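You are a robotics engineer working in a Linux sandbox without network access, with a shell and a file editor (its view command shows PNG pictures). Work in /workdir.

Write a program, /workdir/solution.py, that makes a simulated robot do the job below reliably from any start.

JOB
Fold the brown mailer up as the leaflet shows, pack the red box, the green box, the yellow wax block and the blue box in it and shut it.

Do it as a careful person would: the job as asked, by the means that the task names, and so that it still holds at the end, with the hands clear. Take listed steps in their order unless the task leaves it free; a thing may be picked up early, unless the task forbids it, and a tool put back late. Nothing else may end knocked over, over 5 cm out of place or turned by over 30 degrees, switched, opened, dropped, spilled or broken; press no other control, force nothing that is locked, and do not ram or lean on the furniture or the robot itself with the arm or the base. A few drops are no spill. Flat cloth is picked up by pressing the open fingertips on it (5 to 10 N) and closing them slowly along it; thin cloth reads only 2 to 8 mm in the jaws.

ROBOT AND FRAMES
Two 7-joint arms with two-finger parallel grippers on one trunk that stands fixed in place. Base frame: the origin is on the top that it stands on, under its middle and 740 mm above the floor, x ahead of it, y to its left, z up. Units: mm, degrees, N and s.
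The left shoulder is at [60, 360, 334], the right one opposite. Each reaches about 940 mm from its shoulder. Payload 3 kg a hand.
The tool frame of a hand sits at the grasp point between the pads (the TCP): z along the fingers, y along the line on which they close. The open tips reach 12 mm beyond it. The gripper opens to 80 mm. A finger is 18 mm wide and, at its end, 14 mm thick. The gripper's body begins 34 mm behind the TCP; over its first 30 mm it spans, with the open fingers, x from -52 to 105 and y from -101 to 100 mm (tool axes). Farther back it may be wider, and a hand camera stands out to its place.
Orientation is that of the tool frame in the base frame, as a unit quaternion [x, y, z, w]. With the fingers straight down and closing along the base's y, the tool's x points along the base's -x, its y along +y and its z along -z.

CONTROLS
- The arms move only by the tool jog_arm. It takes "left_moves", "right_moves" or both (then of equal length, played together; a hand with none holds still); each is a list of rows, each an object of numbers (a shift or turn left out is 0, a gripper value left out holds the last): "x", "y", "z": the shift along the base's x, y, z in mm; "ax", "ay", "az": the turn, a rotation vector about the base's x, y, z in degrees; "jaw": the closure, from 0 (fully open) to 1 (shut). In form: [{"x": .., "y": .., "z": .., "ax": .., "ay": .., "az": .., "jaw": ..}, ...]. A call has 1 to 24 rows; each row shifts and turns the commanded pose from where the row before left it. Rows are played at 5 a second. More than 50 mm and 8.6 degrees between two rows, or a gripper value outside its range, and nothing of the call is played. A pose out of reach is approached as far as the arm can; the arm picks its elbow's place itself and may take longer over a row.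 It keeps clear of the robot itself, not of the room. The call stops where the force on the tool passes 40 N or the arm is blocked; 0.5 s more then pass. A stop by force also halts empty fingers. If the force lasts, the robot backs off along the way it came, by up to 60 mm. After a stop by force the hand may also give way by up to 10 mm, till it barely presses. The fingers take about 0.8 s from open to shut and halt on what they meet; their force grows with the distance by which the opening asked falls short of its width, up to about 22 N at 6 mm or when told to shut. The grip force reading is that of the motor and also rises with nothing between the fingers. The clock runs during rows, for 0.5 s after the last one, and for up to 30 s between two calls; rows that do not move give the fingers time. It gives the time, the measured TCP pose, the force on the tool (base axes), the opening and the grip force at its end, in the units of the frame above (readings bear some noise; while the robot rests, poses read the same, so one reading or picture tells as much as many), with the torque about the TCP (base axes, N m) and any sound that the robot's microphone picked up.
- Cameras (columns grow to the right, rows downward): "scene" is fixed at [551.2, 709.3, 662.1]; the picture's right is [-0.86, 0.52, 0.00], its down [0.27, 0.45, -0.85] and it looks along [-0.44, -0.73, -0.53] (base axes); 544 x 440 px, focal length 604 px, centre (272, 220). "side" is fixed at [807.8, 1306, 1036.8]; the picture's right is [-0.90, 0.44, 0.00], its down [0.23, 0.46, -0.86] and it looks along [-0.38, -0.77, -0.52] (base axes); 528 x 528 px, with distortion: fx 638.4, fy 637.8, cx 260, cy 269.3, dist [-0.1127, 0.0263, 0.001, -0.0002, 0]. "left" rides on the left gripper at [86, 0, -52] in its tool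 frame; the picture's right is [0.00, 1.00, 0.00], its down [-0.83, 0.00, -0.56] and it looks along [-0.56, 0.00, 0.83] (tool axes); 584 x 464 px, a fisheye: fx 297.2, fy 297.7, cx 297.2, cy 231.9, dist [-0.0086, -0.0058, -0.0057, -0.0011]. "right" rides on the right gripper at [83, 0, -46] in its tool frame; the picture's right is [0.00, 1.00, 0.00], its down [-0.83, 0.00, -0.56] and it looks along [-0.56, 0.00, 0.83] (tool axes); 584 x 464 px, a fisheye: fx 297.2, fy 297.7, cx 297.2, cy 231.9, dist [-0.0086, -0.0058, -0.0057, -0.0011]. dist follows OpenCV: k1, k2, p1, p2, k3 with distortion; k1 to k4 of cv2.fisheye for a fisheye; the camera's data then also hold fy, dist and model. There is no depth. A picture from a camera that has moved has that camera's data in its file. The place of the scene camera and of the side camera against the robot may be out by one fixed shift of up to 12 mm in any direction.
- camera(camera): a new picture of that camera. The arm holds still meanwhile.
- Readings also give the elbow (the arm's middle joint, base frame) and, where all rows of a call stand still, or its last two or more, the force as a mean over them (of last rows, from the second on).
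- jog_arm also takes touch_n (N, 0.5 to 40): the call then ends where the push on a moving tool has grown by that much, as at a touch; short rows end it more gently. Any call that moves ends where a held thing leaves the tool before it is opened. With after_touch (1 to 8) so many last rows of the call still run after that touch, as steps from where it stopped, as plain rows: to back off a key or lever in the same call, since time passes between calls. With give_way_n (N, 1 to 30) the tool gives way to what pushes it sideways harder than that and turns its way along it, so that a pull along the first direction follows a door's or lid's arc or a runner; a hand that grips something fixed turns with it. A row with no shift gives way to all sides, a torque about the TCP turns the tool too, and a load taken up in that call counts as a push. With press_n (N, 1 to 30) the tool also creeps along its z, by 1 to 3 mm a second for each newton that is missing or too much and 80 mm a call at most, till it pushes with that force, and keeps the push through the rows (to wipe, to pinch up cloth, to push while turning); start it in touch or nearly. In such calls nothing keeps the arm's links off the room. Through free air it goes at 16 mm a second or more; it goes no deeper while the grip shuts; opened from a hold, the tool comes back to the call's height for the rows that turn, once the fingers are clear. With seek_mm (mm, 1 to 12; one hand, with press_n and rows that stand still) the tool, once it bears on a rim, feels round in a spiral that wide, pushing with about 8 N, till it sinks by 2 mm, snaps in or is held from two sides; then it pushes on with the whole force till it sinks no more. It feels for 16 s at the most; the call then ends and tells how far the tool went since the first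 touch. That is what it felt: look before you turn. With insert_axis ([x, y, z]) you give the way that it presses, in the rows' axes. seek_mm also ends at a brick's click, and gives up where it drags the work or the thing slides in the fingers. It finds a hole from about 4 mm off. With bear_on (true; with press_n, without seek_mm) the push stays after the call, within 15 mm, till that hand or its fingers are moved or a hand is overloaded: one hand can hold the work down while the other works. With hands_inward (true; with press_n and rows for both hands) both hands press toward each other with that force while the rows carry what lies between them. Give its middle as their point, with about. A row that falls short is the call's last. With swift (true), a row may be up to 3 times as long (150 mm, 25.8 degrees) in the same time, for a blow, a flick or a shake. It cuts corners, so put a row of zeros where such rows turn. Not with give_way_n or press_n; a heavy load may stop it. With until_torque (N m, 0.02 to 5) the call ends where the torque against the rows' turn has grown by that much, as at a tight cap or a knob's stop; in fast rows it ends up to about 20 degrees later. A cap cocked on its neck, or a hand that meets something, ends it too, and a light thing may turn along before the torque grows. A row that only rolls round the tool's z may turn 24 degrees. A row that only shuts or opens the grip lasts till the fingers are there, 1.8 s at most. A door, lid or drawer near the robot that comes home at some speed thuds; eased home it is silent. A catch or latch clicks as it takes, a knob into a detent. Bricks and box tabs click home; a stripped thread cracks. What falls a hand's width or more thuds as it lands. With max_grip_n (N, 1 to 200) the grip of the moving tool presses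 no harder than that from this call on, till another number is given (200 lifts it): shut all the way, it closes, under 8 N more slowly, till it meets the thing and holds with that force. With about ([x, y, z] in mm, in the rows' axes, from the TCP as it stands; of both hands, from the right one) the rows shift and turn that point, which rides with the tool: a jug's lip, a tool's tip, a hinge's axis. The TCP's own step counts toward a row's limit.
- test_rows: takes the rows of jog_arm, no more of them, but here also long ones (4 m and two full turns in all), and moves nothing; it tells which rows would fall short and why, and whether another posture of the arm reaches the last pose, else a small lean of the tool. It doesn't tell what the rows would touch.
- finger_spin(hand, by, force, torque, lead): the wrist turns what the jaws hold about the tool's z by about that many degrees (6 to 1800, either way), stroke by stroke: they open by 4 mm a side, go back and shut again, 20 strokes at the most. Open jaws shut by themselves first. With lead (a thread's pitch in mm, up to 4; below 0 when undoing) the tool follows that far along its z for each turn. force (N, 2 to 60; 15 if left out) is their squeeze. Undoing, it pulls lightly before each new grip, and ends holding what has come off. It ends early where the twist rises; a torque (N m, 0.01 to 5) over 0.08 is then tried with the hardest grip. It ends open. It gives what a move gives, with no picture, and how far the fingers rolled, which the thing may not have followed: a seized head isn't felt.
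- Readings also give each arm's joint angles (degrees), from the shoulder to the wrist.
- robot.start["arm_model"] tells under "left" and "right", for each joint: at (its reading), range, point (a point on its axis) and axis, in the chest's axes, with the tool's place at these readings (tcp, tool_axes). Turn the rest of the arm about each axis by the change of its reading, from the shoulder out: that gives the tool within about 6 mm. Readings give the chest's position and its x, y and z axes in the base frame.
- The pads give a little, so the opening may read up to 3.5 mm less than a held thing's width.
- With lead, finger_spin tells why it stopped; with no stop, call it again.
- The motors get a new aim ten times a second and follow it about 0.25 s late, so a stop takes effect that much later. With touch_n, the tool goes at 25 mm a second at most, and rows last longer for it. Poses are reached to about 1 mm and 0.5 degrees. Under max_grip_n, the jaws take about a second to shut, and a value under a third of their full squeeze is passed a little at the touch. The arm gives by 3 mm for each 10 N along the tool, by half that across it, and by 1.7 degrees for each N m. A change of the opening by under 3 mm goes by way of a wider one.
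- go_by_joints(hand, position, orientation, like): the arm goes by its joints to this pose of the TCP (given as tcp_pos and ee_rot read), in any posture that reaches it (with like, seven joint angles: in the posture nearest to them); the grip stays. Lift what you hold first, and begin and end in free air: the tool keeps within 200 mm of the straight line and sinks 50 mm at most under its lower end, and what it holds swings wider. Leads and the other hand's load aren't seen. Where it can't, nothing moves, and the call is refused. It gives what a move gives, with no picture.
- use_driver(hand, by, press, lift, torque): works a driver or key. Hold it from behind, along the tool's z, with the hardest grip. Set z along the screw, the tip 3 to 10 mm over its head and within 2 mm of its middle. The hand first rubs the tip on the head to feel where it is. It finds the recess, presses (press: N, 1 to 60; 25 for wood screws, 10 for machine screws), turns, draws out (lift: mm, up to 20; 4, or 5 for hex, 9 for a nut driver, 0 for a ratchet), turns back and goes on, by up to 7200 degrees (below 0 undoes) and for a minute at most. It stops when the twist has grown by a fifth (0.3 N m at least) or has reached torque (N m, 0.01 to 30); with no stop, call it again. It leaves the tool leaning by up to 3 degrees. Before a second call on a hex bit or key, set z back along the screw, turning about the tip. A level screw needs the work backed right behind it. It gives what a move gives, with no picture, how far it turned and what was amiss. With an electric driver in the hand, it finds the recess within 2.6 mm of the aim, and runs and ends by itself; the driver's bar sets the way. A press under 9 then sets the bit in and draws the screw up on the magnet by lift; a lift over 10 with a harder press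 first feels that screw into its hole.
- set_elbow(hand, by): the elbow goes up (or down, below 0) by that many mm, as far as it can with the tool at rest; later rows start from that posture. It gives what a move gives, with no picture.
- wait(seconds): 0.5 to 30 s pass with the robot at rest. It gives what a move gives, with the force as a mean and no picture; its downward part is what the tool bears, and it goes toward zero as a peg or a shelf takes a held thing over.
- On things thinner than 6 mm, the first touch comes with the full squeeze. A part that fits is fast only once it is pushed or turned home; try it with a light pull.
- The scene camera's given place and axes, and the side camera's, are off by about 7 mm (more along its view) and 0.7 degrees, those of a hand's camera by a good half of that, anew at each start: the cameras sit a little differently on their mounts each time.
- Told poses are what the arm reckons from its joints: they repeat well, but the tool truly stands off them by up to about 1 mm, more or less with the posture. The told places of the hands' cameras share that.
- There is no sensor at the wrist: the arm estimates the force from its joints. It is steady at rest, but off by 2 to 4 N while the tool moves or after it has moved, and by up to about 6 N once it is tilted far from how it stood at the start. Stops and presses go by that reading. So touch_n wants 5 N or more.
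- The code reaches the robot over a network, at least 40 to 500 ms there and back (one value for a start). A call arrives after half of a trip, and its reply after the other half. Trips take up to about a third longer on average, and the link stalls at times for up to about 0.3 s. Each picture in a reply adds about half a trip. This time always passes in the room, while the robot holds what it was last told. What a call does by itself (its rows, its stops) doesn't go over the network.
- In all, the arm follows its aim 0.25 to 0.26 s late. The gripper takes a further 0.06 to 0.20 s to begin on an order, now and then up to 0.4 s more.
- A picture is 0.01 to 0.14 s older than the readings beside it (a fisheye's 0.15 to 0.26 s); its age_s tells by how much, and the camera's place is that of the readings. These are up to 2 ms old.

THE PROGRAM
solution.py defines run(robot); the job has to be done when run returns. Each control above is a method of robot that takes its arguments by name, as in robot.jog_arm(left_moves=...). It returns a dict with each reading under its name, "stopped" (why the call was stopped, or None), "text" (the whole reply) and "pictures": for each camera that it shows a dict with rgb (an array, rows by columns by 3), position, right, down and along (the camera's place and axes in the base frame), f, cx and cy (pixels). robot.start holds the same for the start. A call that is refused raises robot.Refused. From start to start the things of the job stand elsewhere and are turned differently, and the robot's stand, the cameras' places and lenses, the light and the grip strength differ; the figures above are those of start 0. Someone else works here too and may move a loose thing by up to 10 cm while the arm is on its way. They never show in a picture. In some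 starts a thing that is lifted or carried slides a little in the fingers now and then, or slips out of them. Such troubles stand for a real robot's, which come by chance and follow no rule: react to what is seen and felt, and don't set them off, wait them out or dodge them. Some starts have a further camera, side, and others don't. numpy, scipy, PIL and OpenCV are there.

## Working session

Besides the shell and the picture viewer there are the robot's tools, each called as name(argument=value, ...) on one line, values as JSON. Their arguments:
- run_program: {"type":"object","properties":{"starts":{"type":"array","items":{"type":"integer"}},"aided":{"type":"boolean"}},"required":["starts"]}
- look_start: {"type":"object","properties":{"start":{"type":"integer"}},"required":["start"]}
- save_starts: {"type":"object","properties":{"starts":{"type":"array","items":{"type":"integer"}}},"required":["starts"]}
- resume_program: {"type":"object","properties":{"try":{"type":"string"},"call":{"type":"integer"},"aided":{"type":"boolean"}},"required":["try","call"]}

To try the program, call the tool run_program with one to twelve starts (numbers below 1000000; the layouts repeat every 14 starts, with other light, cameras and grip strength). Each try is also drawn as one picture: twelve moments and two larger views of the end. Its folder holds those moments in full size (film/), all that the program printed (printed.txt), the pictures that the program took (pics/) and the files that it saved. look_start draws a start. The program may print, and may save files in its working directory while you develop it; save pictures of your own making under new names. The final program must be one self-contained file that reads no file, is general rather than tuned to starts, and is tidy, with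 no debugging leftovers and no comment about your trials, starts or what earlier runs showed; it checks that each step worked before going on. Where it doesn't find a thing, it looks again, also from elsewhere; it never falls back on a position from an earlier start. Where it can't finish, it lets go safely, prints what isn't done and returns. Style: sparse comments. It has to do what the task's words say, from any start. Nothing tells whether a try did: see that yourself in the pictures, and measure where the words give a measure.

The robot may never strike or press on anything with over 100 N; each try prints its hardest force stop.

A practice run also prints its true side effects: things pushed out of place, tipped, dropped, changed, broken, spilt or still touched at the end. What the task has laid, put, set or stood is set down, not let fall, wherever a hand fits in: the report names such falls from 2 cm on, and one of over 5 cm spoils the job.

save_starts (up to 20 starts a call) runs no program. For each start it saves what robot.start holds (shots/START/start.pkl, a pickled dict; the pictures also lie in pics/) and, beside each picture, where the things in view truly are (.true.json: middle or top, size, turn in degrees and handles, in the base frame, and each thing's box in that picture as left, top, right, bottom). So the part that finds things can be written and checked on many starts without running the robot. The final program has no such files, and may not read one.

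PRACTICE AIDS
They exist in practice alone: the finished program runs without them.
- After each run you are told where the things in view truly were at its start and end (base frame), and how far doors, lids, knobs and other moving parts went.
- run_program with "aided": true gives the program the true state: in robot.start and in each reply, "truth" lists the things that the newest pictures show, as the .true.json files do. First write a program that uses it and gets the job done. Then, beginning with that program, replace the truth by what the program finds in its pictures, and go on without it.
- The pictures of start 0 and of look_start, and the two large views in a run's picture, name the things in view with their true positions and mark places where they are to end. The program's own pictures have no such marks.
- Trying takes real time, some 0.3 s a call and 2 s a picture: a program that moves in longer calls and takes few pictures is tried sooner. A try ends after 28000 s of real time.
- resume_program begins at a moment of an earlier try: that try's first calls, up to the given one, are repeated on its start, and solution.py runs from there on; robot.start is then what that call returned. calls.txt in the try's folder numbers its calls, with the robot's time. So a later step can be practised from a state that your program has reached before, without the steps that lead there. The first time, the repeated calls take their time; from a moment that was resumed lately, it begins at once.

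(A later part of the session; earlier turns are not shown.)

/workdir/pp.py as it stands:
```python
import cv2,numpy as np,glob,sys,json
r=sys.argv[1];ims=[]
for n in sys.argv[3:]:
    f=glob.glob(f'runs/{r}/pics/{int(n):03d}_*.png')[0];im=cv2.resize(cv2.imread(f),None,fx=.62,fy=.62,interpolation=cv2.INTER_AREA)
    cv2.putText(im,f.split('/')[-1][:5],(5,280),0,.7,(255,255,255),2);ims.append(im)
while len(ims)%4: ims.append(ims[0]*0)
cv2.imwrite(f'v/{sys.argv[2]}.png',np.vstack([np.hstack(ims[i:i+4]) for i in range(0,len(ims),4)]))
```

```bash
cd /workdir && cat model.py dev.py; sed -n 245,305p job.py
```

```text
from core import *


# ---------------------------------------------------------------- the mailer

# The blank in its own frame: u across, v toward the lid, z up; sides are +1 and -1.
# Each panel has its parent, a point on its crease, the way it points and its outline.
CARD = 3.0
HALF_U, HALF_V = 102.5, 63.5
GOODS = {"red box": (105, 36, 20), "green box": (66, 34, 20), "yellow wax block": (60, 35, 18), "blue box": (52, 30, 18)}
BOARD = (300, 150, 12)
FEET = np.array([b for c in TRUNK[:3] for b in beads(*c)]
                + [(60, -360, z, r) for z, r in ((10, 95), (50, 93), (90, 93), (130, 92), (170, 84), (230, 75))])


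def symmetric(half):
    return half + [(-u, v) for u, v in half[::-1]]


PANELS = {
    "floor": (None, (0, 0), (0, 1), symmetric([(102.5, -63.5), (102.5, 63.5)])),
    "front": ("floor", (0, -63.5), (0, -1), symmetric([(99.5, -126), (99.5, -63.5)])),
    "back": ("floor", (0, 63.5), (0, 1), symmetric([(99.5, 63.5), (99.5, 126.5)])),
    "lid": ("back", (0, 126.5), (0, 1), symmetric([(92, 126.5), (92, 250)])),
    "tuck": ("lid", (0, 250), (0, 1), symmetric([(87, 250), (87, 287), (81, 301), (67, 307)]))}
for s in (1, -1):
    for name, parent, u0, outline in [
            ("front ear", "front", 99.5, [(99.5, -124), (134, -122), (159.5, -109), (159.5, -67), (99.5, -67)]),
            ("back ear", "back", 99.5, [(99.5, 67), (159.5, 67), (159.5, 109), (134, 122), (99.5, 124)]),
            ("outer", "floor", 102.5, [(102.5, -64.5), (166, -64.5), (166, 64.5), (102.5, 64.5)]),
            ("rim", ("outer", s), 166, [(166, -61), (173, -61), (173, 61), (166, 61)]),
            ("inner", ("rim", s), 173, [(173, -61), (234.5, -58), (234.5, 58), (173, 61)]),
            ("wing", "lid", 92, [(92, 128), (104, 131), (118, 139), (129, 152), (140, 172), (146, 190),
                                 (146, 224), (92, 242)])]:
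        PANELS[name, s] = (parent, (s * u0, 0), (s, 0), [(s * u, v) for u, v in outline[::s]])


class Mailer:
    def __init__(self, x, y, yaw, angles=()):
        self.place = vec(x, y, yaw)
        self.angles = {**dict.fromkeys(PANELS, 0.0), **dict(angles)}

    def at(self, *p):
        return vec(*self.place[:2], 0) + turn(2, self.place[2]) @ vec(*p)

    def local(self, p):
        return (p - vec(*self.place[:2], 0)) @ turn(2, self.place[2])

    def path(self, path):
        return [(self.at(*p), turn(2, self.place[2]) @ R, g) for p, R, g in path]

    def frames(self):
        """For each panel, the turn and shift that take the flat blank's points to it."""
        out = {None: (turn(2, self.place[2]), vec(*self.place[:2], CARD / 2))}
        for name, (parent, crease, (du, dv), _) in PANELS.items():
            R, t = out[parent]
            fold = turn(0, dv * self.angles[name]) if dv else turn(1, -du * self.angles[name])
            c = vec(*crease, 0)
            out[name] = R @ fold, t + R @ (c - fold @ c)
        return {name: out[name] for name in PANELS}

    def point(self, panel, u, v):
        R, t = self.frames()[panel]
        return t + R @ vec(u, v, 0)

    def cloud(self, names=PANELS):
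        frames = self.frames()
        return np.concatenate([GRIDS[n] @ frames[n][0].T + frames[n][1] for n in names])

    def put(self, place):
        return Mailer(*place, self.angles)

    def bent(self, angles):
        return Mailer(*self.place, {**self.angles, **angles})

    def slope(self):
        return self.angles["back"] + self.angles["lid"]

    def chord(self):
        """The slope of the line from the back wall's foot to the end of the tuck flap."""
        _, v, z = self.local(self.point("tuck", 0, 307))
        return np.degrees(np.arctan2(z - CARD / 2, v - HALF_V))

    def room(self, play=0):
        """How far the card is from what it may not touch; flat card slides under the robot's feet."""
        points = self.cloud()
        standing = points[points[:, 2] > 6]
        room = min(Bench.room(points).min(), Bench.edge - 25 - points[:, 0].mean())
        if len(standing):
            room = min(room, gap_between(standing, np.full(len(standing), 5), FEET[:, :3], FEET[:, 3] + play * (FEET[:, 1] < 0)))
        return room

    def way(self, goal, handle):
        """Places that lead to the goal, shifted to where the card and the hand have room; a high handle needs more."""
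        steps = int(max(abs(goal[2] - self.place[2]) / 10, np.linalg.norm(goal[:2] - self.place[:2]) / 35)) + 1
        line, shifts = np.linspace(self.place, goal, steps + 1), np.mgrid[-72:73:12, -48:49:12, 0:1].reshape(3, -1).T
        jumps = ((shifts[:, None] - shifts) ** 2).sum(-1) / 40
        still = len(shifts) // 2
        totals = [1e9 * (np.arange(len(shifts)) != still)]
        for place in line[1:-1]:
            wanting = [(16 - box.room(handle[2] / 20), (185 - box.at(*handle)[0]) / 3, 278 - np.linalg.norm(box.at(*handle) - SHOULDER))
                       for box in map(self.put, place + shifts)]
            totals.append((totals[-1] + jumps).min(1) + (np.maximum(wanting, 0) ** 2).sum(1) + jumps[still] / 20)
        chosen = [still]
        for total in totals[:0:-1]:
            chosen.append((total + jumps[chosen[-1]]).argmin())
        return list(line[1:] + shifts[chosen[::-1]])


def grid(outline, step=8.0):
    ring = np.array(outline, np.float32)
    us, vs = (np.linspace(a, b, int((b - a) / step) + 2) for a, b in zip(ring.min(0), ring.max(0)))
    return np.array([(u, v, 0) for u in us for v in vs
                     if cv2.pointPolygonTest(ring, (float(u), float(v)), True) > -1])


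GRIDS = {name: grid(panel[3]) for name, panel in PANELS.items()}
import job
from job import *
import time,os,pickle,json,glob,sight
np.set_printoptions(precision=1,suppress=True,linewidth=200)
TN={'front wall':'front','back wall':'back','lid':'lid','tuck flap':'tuck'}
SN={'front ear':'front ear','back ear':'back ear','outer wall':'outer','wall top':'rim','inner wall':'inner','lid wing':'wing'}
def key(n,mirror):
    n=n[13:]
    if n in TN: return TN[n]
    s,r=n.split(' ',1);return SN[r],(1 if s=='right' else -1)*(-1 if mirror else 1)
def short(k): return k if isinstance(k,str) else (k[0][0]+'e' if 'ear' in k[0] else k[0])+'+-'[k[1]<0]
def angs(a): return ' '.join(f'{short(k)}={v:.0f}' for k,v in a.items() if abs(v)>1.5)
OUT=None
def note(*a):
    global OUT
    OUT=OUT or open('notes.txt','a');print(*a,file=OUT,flush=True)
class Spy:
    def __init__(s,r): s._r=r;s.start=r.start;s.Refused=r.Refused;s.things={};s.n=0;s.last=r.start;s.take(r.start);s.calls=[]
    def take(s,r):
        T=r.get('truth')
        if T is not None: s.things.update({t['name']:t for t in (T['things'] if isinstance(T,dict) else T)})
    def __getattr__(s,m):
        def f(**k):
            s.n+=1
            try: r=getattr(s._r,m)(**k)
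            except s.Refused as e: note('  !refused',s.n,m,str(e)[:200],*[np.round(k[x]) for x in ('position','like') if x in k]);raise
            s.take(r)
            s.calls.append((s.n,m,k,{a:b for a,b in r.items() if a not in('pictures','truth')}))
            ex=[l.split('; the commanded')[0].replace(' (the readings are from after the stop)','').replace('the force on the tool passed its limit','force')[:170] for l in r['text'].split('\n') if l and not l.startswith(('t:','left_','right_','left joints','right joints','chest','stops so','taken','hardest press','head pan')) and 'as was asked' not in l]
            if ex: note('  !',s.n,m,ex)
            return r
        return f
def bl(arm,q,g=80):
    c,r,_=body(arm,np.array(q,float)[None],g);return c[0],r
def allballs(q,gap):
    b=[bl(a,q[a],gap[a]) for a in (0,1)]+[(TRUNK_BALLS[:,:3],TRUNK_BALLS[:,3])]
    return tuple(np.concatenate(x) for x in zip(*b))
ROWS={0:(179,-.01),1:(145,.03),2:(210,-.18),3:(196,-.06),4:(212,-.05),5:(154,.13),6:(165,.11),7:(197,.03),8:(187,-.06),9:(205,-.12),10:(188,-.06),11:(184,.14),12:(198,-.16),13:(188,0)}
PLACES={0:(142,-195,87),2:(174,-150,71),3:(184,-149,98),5:(155,-180,72),6:(192,-155,100),7:(155,-145,81),8:(127,-164,81),9:(174,-145,95),10:(200,-164,100),11:(178,-129,61),13:(128,-183,80),1:(134,-179,-99),4:(50,-169,-96),12:(42,-193,-88)}
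def setenv(L):
    Bench.leaflet={1:(449,-158,1),4:(418,-56,-11),12:(415,-135,14.4)}.get(L,(900,0,0));B=np.mean([true_things(L)[n]['centre'][0] for n in GOODS]);Bench.board=(ROWS[L][0]-76,ROWS[L][1],B+158+75*ROWS[L][1]);Bench.edge=700 if L in(1,4,12) else 303
def true_things(st):
    d={}
    for f in glob.glob(f'/workdir/shots/{st%14}/pics/*.true.json')+glob.glob(f'/workdir/shots/{st%14+14}/pics/*.true.json'):
        T=json.load(open(f));T=T['things'] if isinstance(T,dict) else T
        d.update({t['name']:t for t in T})
    return d
def true_block(t,flip): return Block(t['size'],vec(*t['centre'])*flip,(t['yaw']*flip[1])%180)
class D(Job):
    """use: what is taken from the truth ('box', 'goods')"""
    def __init__(s,robot,use=('box','goods'),check=False):
        r=Spy(robot);s.aided=bool(r.things) or 'left_tcp_pos' not in r.start or not r.start.get('pictures')
        if 'left_tcp_pos' not in r.start: r.start=r.wait(seconds=.5)
        super().__init__(r);s.use=use;s.log=[];s.pics=[];s.cam='side';s.shown={};s.check=check
        s.start=int(os.getcwd().split('start')[1].split('_')[0].split('/')[0])
        job.recognise=s.recognise;job.find_good=s.find_good
        w=s.arms.wait
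        def wait(t):
            w(t)
            if t>1.5: s.say('  held',s.true());s.show(0);s.show(1)
        s.arms.wait=wait
    def true(s):
        A=s.arms
        try: A.robot.camera(camera=s.cam)
        except A.robot.Refused: s.cam='scene';A.robot.camera(camera=s.cam)
        T=A.robot.things;mir=A.flip[1]<0
        if not T: return s.box
        t=T['brown mailer'];ref=s.box.place[2] if s.box else 0
        a={key(n,mir):t['now'] for n,t in T.items() if 'now' in t and 'mailer' in n}
        m=Mailer(t['centre'][0],t['centre'][1]*A.flip[1],wrap((180-t['yaw'] if mir else t['yaw'])-ref)+ref,a);m.tilt=t['tilt']
        return m
    def say(s,tag,m):
        ch={k:v for k,v in m.angles.items() if abs(v-s.shown.get(k,0))>1.5};s.shown.update(ch)
        note(f'#{s.arms.robot.n} t{s.arms.reading["t"]:.0f}',tag,m.place,f'tilt{m.tilt}' if getattr(m,'tilt',0) else '',' '.join(f'{short(k)}={v:.0f}' for k,v in ch.items()))
    def show(s,arm):
        A=s.arms;p=A.pose(arm)[0]
        if p[2]<260: note('      ','NF'[arm],s.box.local(p),'err',p-A.aim[arm][0],'F',A.force(arm),'q',A.joints(arm).round().astype(int),'gap',A.gap(arm))
    def views(s,*arms):
        V=super().views(*arms);A=s.arms
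        for k,(v,a) in enumerate(zip(V,arms or (0,1))):
            v.id=len(s.pics);s.pics.append(dict(arm=a,n=A.robot.n-len(V)+k+1,name=A.names[a],pic={k:x for k,x in v.picture.items() if k!='rgb'},png=cv2.imencode('.png',v.rgb)[1],q=[A.joints(a) for a in (0,1)],gap=[A.gap(a) for a in (0,1)],pose=[A.pose(a) for a in (0,1)]))
        return V
    def recognise(s,guess,views,doubts=(),reach=42,swing=12,**k):
        import inspect
        tag='/'.join(f.function for f in inspect.stack()[1:6] if f.function not in('look','achieve','work','run','confirm','<module>','go_on'))
        t=s.true();s.say(tag,t);t0=time.process_time()
        s.log.append(dict(kind='box',tag=tag,n=s.arms.robot.n,guess=guess,views=[v.id for v in views],doubts=doubts,reach=reach,swing=swing,true=t,k=k))
        if 'box' in s.use and swing<180 and not s.check: return t
        b=sight.recognise(guess,views,doubts,reach,swing,**k)
        if b is None: note('    saw NONE')
        elif s.arms.robot.things: 
            d=np.r_[b.place[:2]-t.place[:2],wrap(b.place[2]-t.place[2])];da=angs({k:b.angles[k]-t.angles[k] for k in PANELS if abs(b.angles[k]-t.angles[k])>(4 if isinstance(k,str) else 9) and not (k[0] in('rim','inner','front ear','back ear') and t.angles['outer',k[1]]>80)});su=support(b,views)[1]
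            if np.abs(d*(1,1,2)).max()>2.2 or da or su<.68: note('    saw',d,da,round(su,2))
        else: s.say('    saw',b)
        return t if 'box' in s.use and swing<180 else b
    def find_good(s,view,name,*a,**k):
        T=s.arms.robot.things;t=true_block(T[name],s.arms.flip) if name in T else None
        s.log.append(dict(kind='good',n=s.arms.robot.n,name=name,view=view.id,true=T.get(name),box=s.box,a=a,k=k))
        if t: note('    good',name,t.middle,s.box.local(t.middle),T[name]['yaw'],T[name]['tilt'])
        if 'goods' in s.use: return 1,t
        m,b=sight.find_good(view,name,*a,**k)
        note('    saw',round(m,2),b and ((b.middle-t.middle,round(wrap(b.yaw-t.yaw,180),1)) if t else b.middle))
        return m,b
    def achieve(s,name,*a):
        note('==',name,s.arms.robot.n);super().achieve(name,*a)
        if 'survey' in name: note('bench',Bench.leaflet,Bench.board,Bench.edge,s.box.place,*s.mounts)
        s.save()
    def withdraw(s):
        import sys;note('WITHDRAW',sys.exc_info()[1]);super().withdraw()
    states={}
    def save(s):
        A=s.arms
        s.states[A.robot.n]=pickle.dumps(dict(box=s.box,goods=s.goods,mounts=s.mounts,grips=s.grips,aim=A.aim,pressing=A.pressing,flip=A.flip,names=A.names,bench=(Bench.leaflet,Bench.board,Bench.edge),things=A.robot.things))
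        pickle.dump(dict(log=s.log,pics=s.pics,calls=A.robot.calls,mounts=s.mounts,flip=A.flip,states=s.states,bench=(Bench.leaflet,Bench.board,Bench.edge)),open('log.pkl','wb'))
    def restore(s,run,n):
        d=pickle.loads(pickle.load(open(f'/workdir/runs/{run}/log.pkl','rb'))['states'][n]);A=s.arms
        s.box,s.goods,s.mounts,s.grips,A.aim,A.pressing,A.flip,A.names,(Bench.leaflet,Bench.board,Bench.edge),A.robot.things=d.values();A.robot.n+=n;s.latched={x for x in(1,-1) if s.box.angles['inner',x]>80};s.mounts=[np.r_[m,np.zeros(6)][:12] for m in s.mounts];s.packing_place=s.box.place if abs(s.box.place[2]+86)<25 and s.box.angles['inner',1]>50 else None;Bench.board=(*Bench.board,320)[:3]
    def go_on(s,first,last=99):
        steps=s.steps()
        if Bench.edge>400 and steps[0][1]==s.front_wall or Bench.edge<400 and steps[0][1]!=s.front_wall: steps[:2]=steps[1::-1]
        try:
            for st in steps[first:last]: s.achieve(*st)
        except Failed as e: print('FAILED',e)
        finally: s.save()
        if not least <= self.box.angles[panel] <= most:
            name = panel if isinstance(panel, str) else panel[0]
            raise Failed(f"the {name} panel is bent by {self.box.angles[panel]:.0f} degrees")

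    def crease(self, arm, path, seconds, flat=True):
        """Feels for the bench and a flap's edge, lifts the flap by that edge and lets it spring back."""
        above, beside, *path = self.box.path(path)
        out = unit((beside[0] - path[0][0]) * (1, 1, 0))
        self.arms.move(arm, [above])
        self.descend(arm, beside, 2)
        if flat:
            self.arms.move(arm, [raised(beside, -5)], speed=5, jolts=2)
            path = moved(path, UP * (self.arms.pose(arm)[0][2] + 0.4 - path[0][0][2]))
            self.arms.move(arm, moved(path[:1], 8 * out))
        if self.arms.move(arm, moved(path[:1], 8 * out) + moved(path[:1], -8 * out), speed=7, jolts=2, touch_n=5):
            raise Failed("an edge of the mailer wasn't felt")
        path = moved(path, out * ((self.arms.pose(arm)[0] - path[0][0]) @ out))
        self.arms.move(arm, path[:2], speed=8, jolts=2)
        self.arms.move(arm, path[2:], speed=25, jolts=3)
        self.arms.wait(seconds)
        self.arms.move(arm, moved(path[-1:], 8 * out + 12 * UP) + moved(path[-1:], 40 * out + 15 * UP))

    def front_wall(self):
        overhangs = Bench.edge < 340
        hold = pressing(80, 10, hand(-90, 12, 90))
        lift = [] if overhangs else edge_lift(flap_path(FRONT - (16, 0, 0), -90, 62.5, FRONT_LIFT, 70), -90)
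        rows = (FRONT_SCOOP if overhangs else FRONT_CATCH) + FRONT_PUSH
        push = from_above(flap_path(FRONT - (56, 0, 0), -90, 62.5, rows, 70), 70 if overhangs else 15)
        push += push[-2:-7:-1] + moved(push[-6:-5], vec(0, -25, 70))
        station = Station(self.box, [[(FAR, hold), (NEAR, lift + push)]], [{}, {"front": 90}, {"front": 145}],
                          overhanging=[(u, -108, 0) for u in (-100, -10) if overhangs])
        self.bring((Bench.edge - 62, -165, 90) if overhangs else (240, -165, 90), station, near=12)
        self.hold(hold, 20)
        self.approach(NEAR, lift + push)
        for _ in range(3 if lift else 0):
            if self.box.angles["front"] < 15:
                self.crease(NEAR, lift, 2)
                self.look({"front": 22})
        self.expect("front", 15 if lift else -5)
        path = self.box.path(push)
        self.arms.move(NEAR, path[:2])
        self.arms.move(NEAR, path[2:-6], speed=35, jolts=3)
        self.arms.wait(15)
        self.arms.move(NEAR, path[-6:], speed=80)
        self.lift(FAR)
        self.look({"front": 87, ("front ear", 1): -10, ("front ear", -1): -10})
        self.expect("front", 78)

    def start_lid(self):
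        """Lifts a lid that lies on the bench, so that it keeps a slope."""
        hold = pressing(-6, 37, hand(-90, 4, 90))
        lift = edge_lift(flap_path(BACK, 90, 243.5, LID_LIFT, 48), 90)
        self.bring((85, -155, -90), Station(self.box, [[(FAR, hold), (NEAR, lift)]], [{}, {"back": 20}, {"back": 50}]), near=12)
        self.hold(hold, 18)
        self.approach(NEAR, lift)
        for _ in range(3):
            self.crease(NEAR, lift, 10)
            self.look({"back": 17, "lid": 5})
            if self.box.chord() >= 7:
                return self.lift(FAR)
        raise Failed("the lid didn't come up")
```

```bash
cd /workdir && python3 pp.py 090_start214 a 721 722 729 730 735 736 741 742 752 753 757 758 764 765 772 773 && python3 pp.py 090_start222 b 165 166 169 170 200 201 209 210; cat sight.py
```

```text
from model import *


# ---------------------------------------------------------------- seeing

WAYS = 12
MOUNT_ERRORS = [2.5, 2.5, 6, 0.4, 0.4, 0.4, 0.07, 0.07, 0.07, 0.07, 0.35, 0.15]
SAGS = {"front": 12, "back": 18, "lid": 9, "tuck": 15, ("wing", 1): 15, ("wing", -1): 15}


def blurred(image, by):
    if by > 3:
        return cv2.pyrUp(blurred(cv2.pyrDown(image), np.sqrt(by ** 2 - 2) / 2), dstsize=image.shape[::-1])
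    return cv2.GaussianBlur(image, (0, 0), by)


class View:
    """A hand camera's picture, with its edges by direction and the parts of it that the robot hides."""

    def __init__(self, picture, mount, balls):
        self.picture, self.mount, self.rgb = picture, mount, picture["rgb"]
        self.size = vec(*self.rgb.shape[1::-1])
        self.focal, self.centre = vec(picture["f"], picture.get("fy", picture["f"])), vec(picture["cx"], picture["cy"])
        self.angles = np.linspace(0, 1.25, 200)
        if picture.get("model") == "fisheye":
            self.radii = self.angles * np.polyval([*picture["dist"][::-1], 1], self.angles ** 2)
        else:
            self.radii = np.tan(self.angles)
        self.mounted()
        self.find_edges()
        columns, rows = np.meshgrid(*(np.arange(2, n + 2, 4) for n in self.size))
        c, r = balls[0] - self.eye, balls[1] + 5
        c, r = (a[np.linalg.norm(c, axis=1) > r + 25] for a in (c, r))
        rays = self.rays(np.stack([columns, rows], -1))
        along = rays.astype(np.float32) @ c.T.astype(np.float32)
        hit = along > np.sqrt((c ** 2).sum(1) - r ** 2)
        self.depth = np.where(hit, along - r / 2, 1e4).min(-1) * (rays @ self.axes[:, 2] > cos(58))
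        self.depth[[0, -1]] = self.depth[:, [0, -1]] = 0

    def mounted(self):
        """Applies the mount's errors: a shift and a turn in the camera's own axes, and the offsets of six joints."""
        axes = np.array([self.picture[k] for k in ("right", "down", "along")]).T
        (shift, swing, offsets), (origins, hinges) = np.split(self.mount, (3, 6)), self.picture["joints"]
        self.eye = self.picture["position"] + axes @ shift + np.radians(offsets) @ np.cross(hinges, self.picture["position"] - origins)
        self.axes = Rot.from_rotvec(axes @ swing + offsets @ hinges, degrees=True).as_matrix() @ axes

    def find_edges(self):
        shade = np.log(cv2.GaussianBlur(self.rgb.astype(np.float32), (0, 0), 0.7) + 25)
        gx, gy = (cv2.Sobel(shade, -1, *d, scale=1 / 8) for d in ((1, 0), (0, 1)))
        slopes = []
        for a in np.arange(WAYS) * 180 / WAYS:
            x, y = np.meshgrid(np.arange(-5, 6), np.arange(-5, 6))
            line = np.exp(-((x * cos(a) + y * sin(a)) / 0.6) ** 2 - ((y * cos(a) - x * sin(a)) / 3.5) ** 2)
            slope = cv2.filter2D(gx * float(cos(a)) + gy * float(sin(a)), -1, line / line.sum())
            slopes.append(np.sqrt((slope ** 2).mean(-1)))
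        self.slopes = np.array(slopes)
        sure = self.slopes ** 2 / (self.slopes ** 2 + 0.022 ** 2) * (self.slopes / (self.slopes.max(0) + 1e-6)) ** 3
        self.evidence = np.array([[(blurred(s, blur) - blurred(s, 2 * blur + 4)) * (0.8 + blur / 2) for s in sure]
                                  for blur in (1, 2, 4, 8)], np.float16)

    def project(self, points):
        p = (points - self.eye) @ self.axes
        r = np.hypot(p[..., 0], p[..., 1]) + 1e-9
        scale = np.interp(np.arctan2(r, p[..., 2]), self.angles, self.radii, right=9) / r
        return self.centre + self.focal * p[..., :2] * scale[..., None]

    def rays(self, pixels):
        p = (pixels - self.centre) / self.focal
        angle = np.interp(np.linalg.norm(p, axis=-1), self.radii, self.angles)[..., None]
        return np.concatenate([unit(p) * np.sin(angle), np.cos(angle)], -1) @ self.axes.T

    def cells(self, pixels):
        column, row = np.moveaxis(np.clip(pixels + 0.5, 0, self.size - 1).astype(int), -1, 0)
        return row, column

    def shows(self, points):
        row, column = self.cells(self.project(points))
        return np.linalg.norm(points - self.eye, axis=-1) < self.depth[row // 4, column // 4]

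    def lines(self, points, tangents):
        """Pixels, normals, direction classes and weights of short pieces of edge."""
        pixels = self.project(points)
        along = self.project(points + tangents) - pixels
        normals = unit(along[..., ::-1] * (1, -1))
        way = np.round(np.arctan2(normals[..., 1], normals[..., 0]) * WAYS / np.pi).astype(int) % WAYS
        return pixels, normals, way, np.minimum(np.linalg.norm(along, axis=-1), 1) * self.shows(points)

    def scale(self, points):
        return self.focal[0] / np.linalg.norm(points - self.eye, axis=-1)

    def match(self, points, tangents, slack):
        """For each piece of edge, how well the picture bears it out within so many mm, and its weight."""
        pixels, _, way, weight = self.lines(points, tangents)
        level = np.digitize(slack * self.scale(points), (1.4, 2.8, 5.6))
        return self.evidence[(level, way, *self.cells(pixels))], weight

    def snap(self, points, tangents, slack):
        """The nearest strong edge across each piece: its pixel, normal and weight."""
        pixels, normals, way, weight = self.lines(points, tangents)
        scale = np.minimum(self.scale(points), 3)
        span = slack * np.maximum(scale, 1)[:, None]
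        offsets = np.arange(-2 * span.max() - 1, 2 * span.max() + 1.1, 0.5)
        x, y = np.moveaxis(pixels[:, None] + offsets[:, None] * normals[:, None], -1, 0)
        y = np.clip(y, 2, self.size[1] - 3) + way[:, None] * self.size[1]
        slope = cv2.remap(self.slopes.reshape(-1, self.rgb.shape[1]), x.astype(np.float32), y.astype(np.float32), cv2.INTER_CUBIC)
        left, middle, right = slope[:, :-2], slope[:, 1:-1], slope[:, 2:]
        merit = ((middle > left) & (middle >= right)) * middle ** 2 / (middle ** 2 + 0.025 ** 2)
        merit = merit * np.exp(-0.5 * (offsets[1:-1] / span) ** 2)
        best = np.arange(len(points)), merit.argmax(1)
        offset = offsets[1:-1][best[1]] + 0.25 * (right - left)[best] / np.maximum((2 * middle - left - right)[best], 1e-4)
        return pixels + np.clip(offset, offsets[0], offsets[-1])[:, None] * normals, normals, weight * merit[best] / (0.8 + 0.2 * scale ** 2)

    @cached_property
    def colours(self):
        """Masks by colour, judged against the bench's wood."""
        r, g, b = np.moveaxis(np.log(cv2.GaussianBlur(self.rgb.astype(np.float32), (0, 0), 1) + 6), -1, 0)
        bench = np.mgrid[-60:300:8, -420:280:8, 0:1].reshape(3, -1).T
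        wood = self.cells(self.project(bench[self.shows(bench)]))
        red, yellow, bright = (c - (np.median(c[wood]) if len(wood[0]) > 50 else np.median(c)) for c in (r - g, g - b, g))
        return {"red": (red > 0.22) & (yellow < 0.1), "green": (red < -0.27) & (yellow > -0.36),
                "blue": (yellow < -0.47) & (red > -0.9), "yellow": (yellow > 0.27) & (np.abs(red) < 0.2),
                "white": (yellow < -0.17) & (np.abs(red + 0.12) < 0.15) & (bright > 0.1)}

    def coloured(self, colour, points):
        return self.colours[colour][self.cells(self.project(points))] & self.shows(points)


PANEL_MAP = np.full((460, 500), -1, np.int32)
for k, panel in enumerate(PANELS.values()):
    cv2.fillPoly(PANEL_MAP, [np.round(np.add(panel[3], (250, 140))).astype(np.int32)], k)


def panel_at(points):
    u, v = np.moveaxis(np.clip(points[..., :2] + (250.5, 140.5), 0, (499, 459)).astype(int), -1, 0)
    return PANEL_MAP[v, u]


def blank_edges():
    """Short pieces of the blank's cuts, creases and slots: panel, hinged panel, point, tangent and the cut's normal."""
    rings, pieces = [np.array(panel[3], np.float32) for panel in PANELS.values()], []
    for k, (name, ring) in enumerate(zip(PANELS, rings)):
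        for a, b in zip(ring, np.roll(ring, -1, 0)):
            n, t = max(1, round(np.linalg.norm(b - a) / 9)), unit(b - a)
            out = vec(t[1], -t[0])
            for p in a + np.outer((np.arange(n) + 0.5) / n, b - a):
                beside = [j for j, other in enumerate(rings) if cv2.pointPolygonTest(other, tuple(p + 0.7 * out), False) > 0]
                if beside:
                    pieces += [(k, max(k, *beside), *(p - inset * out), w, *t, 0, 0, 0, 0)
                               for inset, w in ((0, -CARD / 2), (2, CARD / 2)) if w < 0 or name[0] != "rim"]
                elif name != "front" or abs(p[0]) > 12:
                    pieces += [(k, 0, *p, w, *t, 0, *out, 0) for w in (CARD / 2, -CARD / 2)]
    pieces += [(0, 0, s * u, e * v, CARD / 2, 0, 1, 0, 0, 0, 0)
               for s in (1, -1) for e in (1, -1) for u in (94.5, 99) for v in (24, 30, 37, 43)]
    pieces = np.array(pieces)
    return *pieces[:, :2].T.astype(int), pieces[:, 2:5], pieces[:, 5:8], pieces[:, 8:]


EDGE_PANEL, EDGE_HINGE, EDGE_POINT, EDGE_TANGENT, EDGE_CUT = blank_edges()


def edges(box, eye=None, panels=PANELS):
    """The mailer's pieces of edge as points and tangents, and how well each should show from the eye."""
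    R, t = map(np.array, zip(*box.frames().values()))
    points, tangents = (np.einsum("nij,nj->ni", R[EDGE_PANEL], a) for a in (EDGE_POINT, EDGE_TANGENT))
    points += t[EDGE_PANEL]
    if eye is None:
        return points, tangents, None
    eyes, ends = (eye - t)[:, None] @ R, (points - t[:, None]) @ R
    sight = unit(eyes[EDGE_PANEL, 0] - EDGE_POINT)
    facing = (sight[:, 2] * EDGE_POINT[:, 2] > 0) | ((sight * EDGE_CUT).sum(1) > 0.3)
    f = eyes[..., 2] / (eyes[..., 2] - ends[..., 2] + 1e-9)
    each = np.arange(len(R))[:, None]
    hidden = ((panel_at(eyes + f[..., None] * (ends - eyes)) == each) & (each != EDGE_PANEL) & (f > 0) & (f < 1)).any(0)
    sharp = np.clip(np.abs([90, *list(box.angles.values())[1:]]) / 30, 0.25, 1)
    return points, tangents, sharp[EDGE_HINGE] * (facing & ~hidden & np.array([name in panels for name in PANELS])[EDGE_PANEL])


def matches(box, views, slack, panels=PANELS):
    found = []
    for view in views:
        points, tangents, due = edges(box, view.eye, panels)
        match, weight = view.match(points[due > 0], tangents[due > 0], slack)
        found.append((match, weight * due[due > 0]))
    return np.concatenate(found, 1)


def score(box, views, slack):
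    match, weight = matches(box, views, slack)
    return (match - 0.1) @ weight


def support(box, views, panels=PANELS):
    """How much of these panels' edges should show, and the share of that which does."""
    match, weight = matches(box, views, 1, panels)
    return weight.sum(), (match > 0.1) @ weight / (weight.sum() + 1e-6)


def sag(box, name):
    """How far the panel may have bent unnoticed."""
    return SAGS.get(name, 3) if box.cloud([name])[:, 2].max() > 5 else 0


def refine(box, views, doubts=(), slacks=(3, 2, 1.5, 1, 1), mounts=()):
    """Draws the mailer's place and bends, and the given camera mounts, onto the pictures' edges."""
    names = list(PANELS)[1:]
    start = np.r_[box.place, [box.angles[name] for name in names], np.zeros(np.size(mounts))]
    spread = np.r_[20, 20, 8, [3 if name in doubts else 0.05 + sag(box, name) / 12 for name in names],
                   MOUNT_ERRORS * len(mounts)]
    x = np.concatenate([start[:3 + len(names)], *mounts])

    def built(x):
        for mount, values in zip(mounts, x[3 + len(names):].reshape(-1, len(MOUNT_ERRORS))):
            mount[:] = values
        for view in views if mounts else ():
            view.mounted()
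        return Mailer(*x[:3], zip(names, x[3:]))

    def misses(x):
        points = edges(built(x))[0]
        return np.concatenate([((view.project(points[seen]) - pixels) * normals).sum(1) * np.sqrt(due * weight) / 2
                               for view, seen, due, pixels, normals, weight in marks] + [(x - start) / spread])

    for slack in slacks:
        marks = []
        for view in views:
            points, tangents, due = edges(built(x), view.eye)
            seen = (due > 0) & view.shows(points)
            if seen.any():
                marks.append((view, seen, due[seen], *view.snap(points[seen], tangents[seen], slack)))
        miss = misses(x)
        J = np.array([misses(x + step) - miss for step in 0.01 * np.eye(len(x))]).T / 0.01
        x = x - np.linalg.solve(J.T @ J, J.T @ miss)
    return built(x)


def search(box, views, reach, swing, panels):
    """The likeliest places of these panels within so many mm and degrees of where they are."""
    shifts = np.mgrid[-reach:reach + 1:7.0, -reach:reach + 1:7.0, 0:1].reshape(3, -1).T
    found = []
    for a in np.arange(-swing, swing + 1, 3.0):
        total = 0
        for view in views:
            points, tangents, due = edges(box.put(box.place + (0, 0, a)), view.eye, panels)
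            seen = np.flatnonzero(due > 0.5)[::3 + swing // 90]
            match, weight = view.match(points[seen] + shifts[:, None], tangents[seen], 4)
            total = total + ((match - 0.03) * weight).sum(1)
        for _ in range(2):
            found.append((total.max(), box.place + shifts[total.argmax()] + (0, 0, a)))
            total[np.abs(shifts - shifts[total.argmax()]).max(1) < 15] = -99
    return [box.put(place) for _, place in sorted(found, key=lambda option: -option[0])[:2 + reach // 40]]


def recognise(guess, views, doubts=(), reach=42, swing=12, least=0.58, unmoved=1):
    """The mailer as the pictures show it, or None; the doubted panels may be bent any way.

    At least that share of its edges has to show, or the share `unmoved` if it lies where it was guessed.
    """
    def merit(box, slack=1):
        off = [(box.angles[name] - guess.angles[name]) / (7 if name in doubts else 2.5) for name in PANELS]
        return score(box, views, slack) - np.log1p(np.square(off + [np.linalg.norm((box.place - guess.place) / (4, 4, 2))])).sum()

    def rebent(box):
        for name in (name for name in PANELS if name in doubts or sag(guess, name) > 3):
            now, child = box.angles[name], {"back": "lid", "lid": "tuck"}.get(name)
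            steps = np.arange(-SAGS.get(name, 0), SAGS.get(name, 0) + 1, 3)
            bends = np.arange(0 if PANELS[name][0] == "floor" else -18, 106, 3) if name in doubts else now + steps
            options = [box] + [box.bent({name: bend}) for bend in bends]
            options += [box.bent({name: now + by, child: box.angles[child] - k * by}).put((*box.at(0, ahead * by, 0)[:2], box.place[2]))
                        for by in steps for k, ahead in ((1, 0), (1.6, 0), (1, 2.15 if name == "lid" else 1.1)) if child]
            box = max(options, key=partial(merit, slack=2))
        return refine(box, views, doubts)

    def steady(name):
        return name is None or name not in (*doubts, "lid") and steady(PANELS[name][0])

    options = [guess] + search(guess, views, reach, swing, PANELS)
    if reach > 100 and any(guess.angles.values()):
        options += search(guess, views, reach, swing, list(filter(steady, PANELS)))
    options = sorted((refine(option, views, doubts) for option in options), key=merit, reverse=True)
    box = options[0]
    while options:
        box = max(box, rebent(options[0]), key=merit)
        due, share = support(box, views)
        options = [option for option in options if np.abs(option.place - options[0].place).max() > 4 and share < 0.7]
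    if (np.abs(box.place - guess.place) < (5, 5, 2)).all():
        least = min(least, unmoved)
    return box if due > 40 and share > least else None


class Block:
    """A box that lies level."""

    def __init__(self, size, middle, yaw):
        self.size, self.middle, self.yaw = vec(*size), vec(*middle), yaw

    def outline(self, eye):
        """Points and tangents of the edges that face the eye, points on its top, and points just beside it."""
        R, half, axes = turn(2, self.yaw), self.size / 2, np.eye(3)
        eye, pieces, beside = (eye - self.middle) @ R, [], []
        for i, j, k in ((0, 1, 2), (1, 0, 2), (2, 0, 1)):
            for a, b in itertools.product((1, -1), repeat=2):
                line = np.outer(np.arange(4 - half[i], half[i] - 2, 6), axes[i]) + half * (a * axes[j] + b * axes[k])
                facing = int(a * eye[j] > half[j]) + int(b * eye[k] > half[k])
                pieces += [(*p, *axes[i]) for p in line if facing]
                beside += [p + 7 * a * axes[j] for p in line if facing == 1 and k == 2]
        top = [half * (x, y, 1) for x in np.linspace(-0.9, 0.9, 9) for y in (-0.85, -0.3, 0.3, 0.85)]
        points, top, beside = (self.middle + np.array(a)[:, :3] @ R.T for a in (pieces, top, beside))
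        return points, np.array(pieces)[:, 3:] @ R.T, top, beside

    def fit(self, view, colour, shifts=np.zeros((1, 3)), slack=0.7):
        """How well the picture's edges and colours bear it out at each of the shifts."""
        points, tangents, top, beside = self.outline(view.eye)
        match, weight = view.match(points + shifts[:, None], tangents, slack)
        merit = (match * weight).sum(1) / (weight.sum(1) + 0.15 * len(points))
        if colour:
            merit += (view.coloured(colour, top + shifts[:, None]).mean(1)
                      - 2 * view.coloured(colour, beside + shifts[:, None]).mean(1)) / 2
        return merit

    def refined(self, view):
        x = start = np.r_[self.middle, self.yaw]
        for span in (3, 2, 1.5, 1, 1):
            points, tangents = Block(self.size, x[:3], x[3]).outline(view.eye)[:2]
            pixels, normals, weight = view.snap(points, tangents, span)
            moves = [0, *np.eye(3), np.radians(np.cross(UP, points - x[:3]))]
            miss, *J = (((view.project(points + move) - pixels) * normals).sum(1) * np.sqrt(weight) / 2 for move in moves)
            prior = 1 / vec(20, 20, 0.3, 10)
            J, miss = np.r_[(J - miss).T, np.diag(prior)], np.r_[miss, prior * (x - start)]
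            x = x - np.linalg.solve(J.T @ J, J.T @ miss)
        return Block(self.size, x[:3], x[3])


def best_block(view, guesses, reach, colour=None):
    """The block that fits best within reach of the guesses, turned any way, and how well it fits."""
    shifts, found = np.mgrid[-reach:reach:4.0, -reach:reach:4.0, 0:1].reshape(3, -1).T, []
    for (size, middle), yaw in itertools.product(guesses, range(0, 180, 6)):
        merit = Block(size, middle, yaw).fit(view, colour, shifts, 2)
        found.append((merit.max(), Block(size, middle + shifts[merit.argmax()], yaw)))
    blocks = [block.refined(view) for _, block in sorted(found, key=lambda option: -option[0])[:6]]
    return max(((block.fit(view, colour)[0] + (block.middle - block.size / 2)[2] / 400, block) for block in blocks), key=lambda option: option[0])


def find_good(view, name):
    """The thing of that name, lying flat or on its long side on the board or the bench, if it shows."""
    colour, (length, width, height), found = name.split()[0], GOODS[name], [(0.4, None)]
    mask = view.colours[colour] & (cv2.resize(view.depth, view.rgb.shape[1::-1], interpolation=cv2.INTER_NEAREST) > 1e3)
    mask = cv2.morphologyEx(mask.astype(np.uint8), cv2.MORPH_CLOSE, np.ones((5, 5)))
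    for contour in cv2.findContours(cv2.morphologyEx(mask, cv2.MORPH_OPEN, np.ones((3, 3))), cv2.RETR_EXTERNAL, cv2.CHAIN_APPROX_SIMPLE)[0]:
        rays = view.rays(cv2.convexHull(contour)[:, 0].astype(float))
        if rays[:, 2].max() > -0.35:
            continue
        ring = view.eye + rays * (20 - view.eye[2]) / rays[:, 2:]
        (x, y), sides, _ = cv2.minAreaRect(ring[:, :2].astype(np.float32))
        if 0.15 < np.prod(sides) / (length * width) < 3 and abs(y) < 340 and -80 < x < min(Bench.edge, 400):
            guesses = [(size, vec(x, y, z + size[2] / 2)) for size in ((length, width, height), (length, height, width))
                       for z in (CARD / 2, BOARD[2])]
            found.append(best_block(view, guesses, 20, colour))
    return max(found, key=lambda option: option[0])


def survey_leaflet(views):
    """Finds the foot of the leaflet, if that stands ahead."""
    points = np.moveaxis(np.mgrid[250:520:2, -450:300:2, 0:1][..., 0], 0, -1)
    white = np.any([view.coloured("white", points) for view in views], 0).astype(np.uint8)
    Bench.edge = 700.0
    for contour in cv2.findContours(cv2.morphologyEx(white, cv2.MORPH_CLOSE, np.ones((5, 45))), cv2.RETR_EXTERNAL, cv2.CHAIN_APPROX_SIMPLE)[0]:
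        ring = points[tuple(cv2.convexHull(contour)[:, 0, ::-1].T)]
        feet = [(a, b) for a, b in itertools.permutations(ring, 2)
                if 300 < b[1] - a[1] < 560 and a[0] + b[0] > 700 and np.cross(unit(b - a), ring - a)[:, 2].max() < 6]
        if feet:
            a, b = max(feet, key=lambda foot: foot[1][1] - foot[0][1])
            Bench.leaflet = *(a + b)[:2] / 2, np.degrees(np.arctan2(a[0] - b[0], b[1] - a[1]))
            return True
    return False


def survey_edge(views):
    """Finds the bench's edge ahead, in pictures taken from over the bench."""
    points = np.moveaxis(np.mgrid[260:380:1.0, -450:60:6, 0:1][..., 0], 0, -1)
    merit = sum(np.multiply(*view.match(points, vec(0, 1, 0), 1)).sum(1) for view in views)
    if merit.max() < 60:
        raise Failed("neither the leaflet nor the bench's edge is seen ahead")
    Bench.edge = points[merit.argmax(), 0, 0]


def survey_board(view, goods):
    """Finds the edge of the board under the goods."""
    middles = [block.middle for block in goods.values() if block]
    if middles:
        merit, board = best_block(view, [(BOARD, vec(*np.median(middles, 0)[:2], BOARD[2] / 2))], 60)
        if merit > 0.2 and abs(wrap(board.yaw, 180)) < 30:
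            yaw = wrap(board.yaw, 180)
            (x, y, _), slope = board.middle + turn(2, yaw) @ (board.size * FLIP / 2), np.tan(np.radians(yaw))
            Bench.board = y - slope * x, slope, x + 8
```

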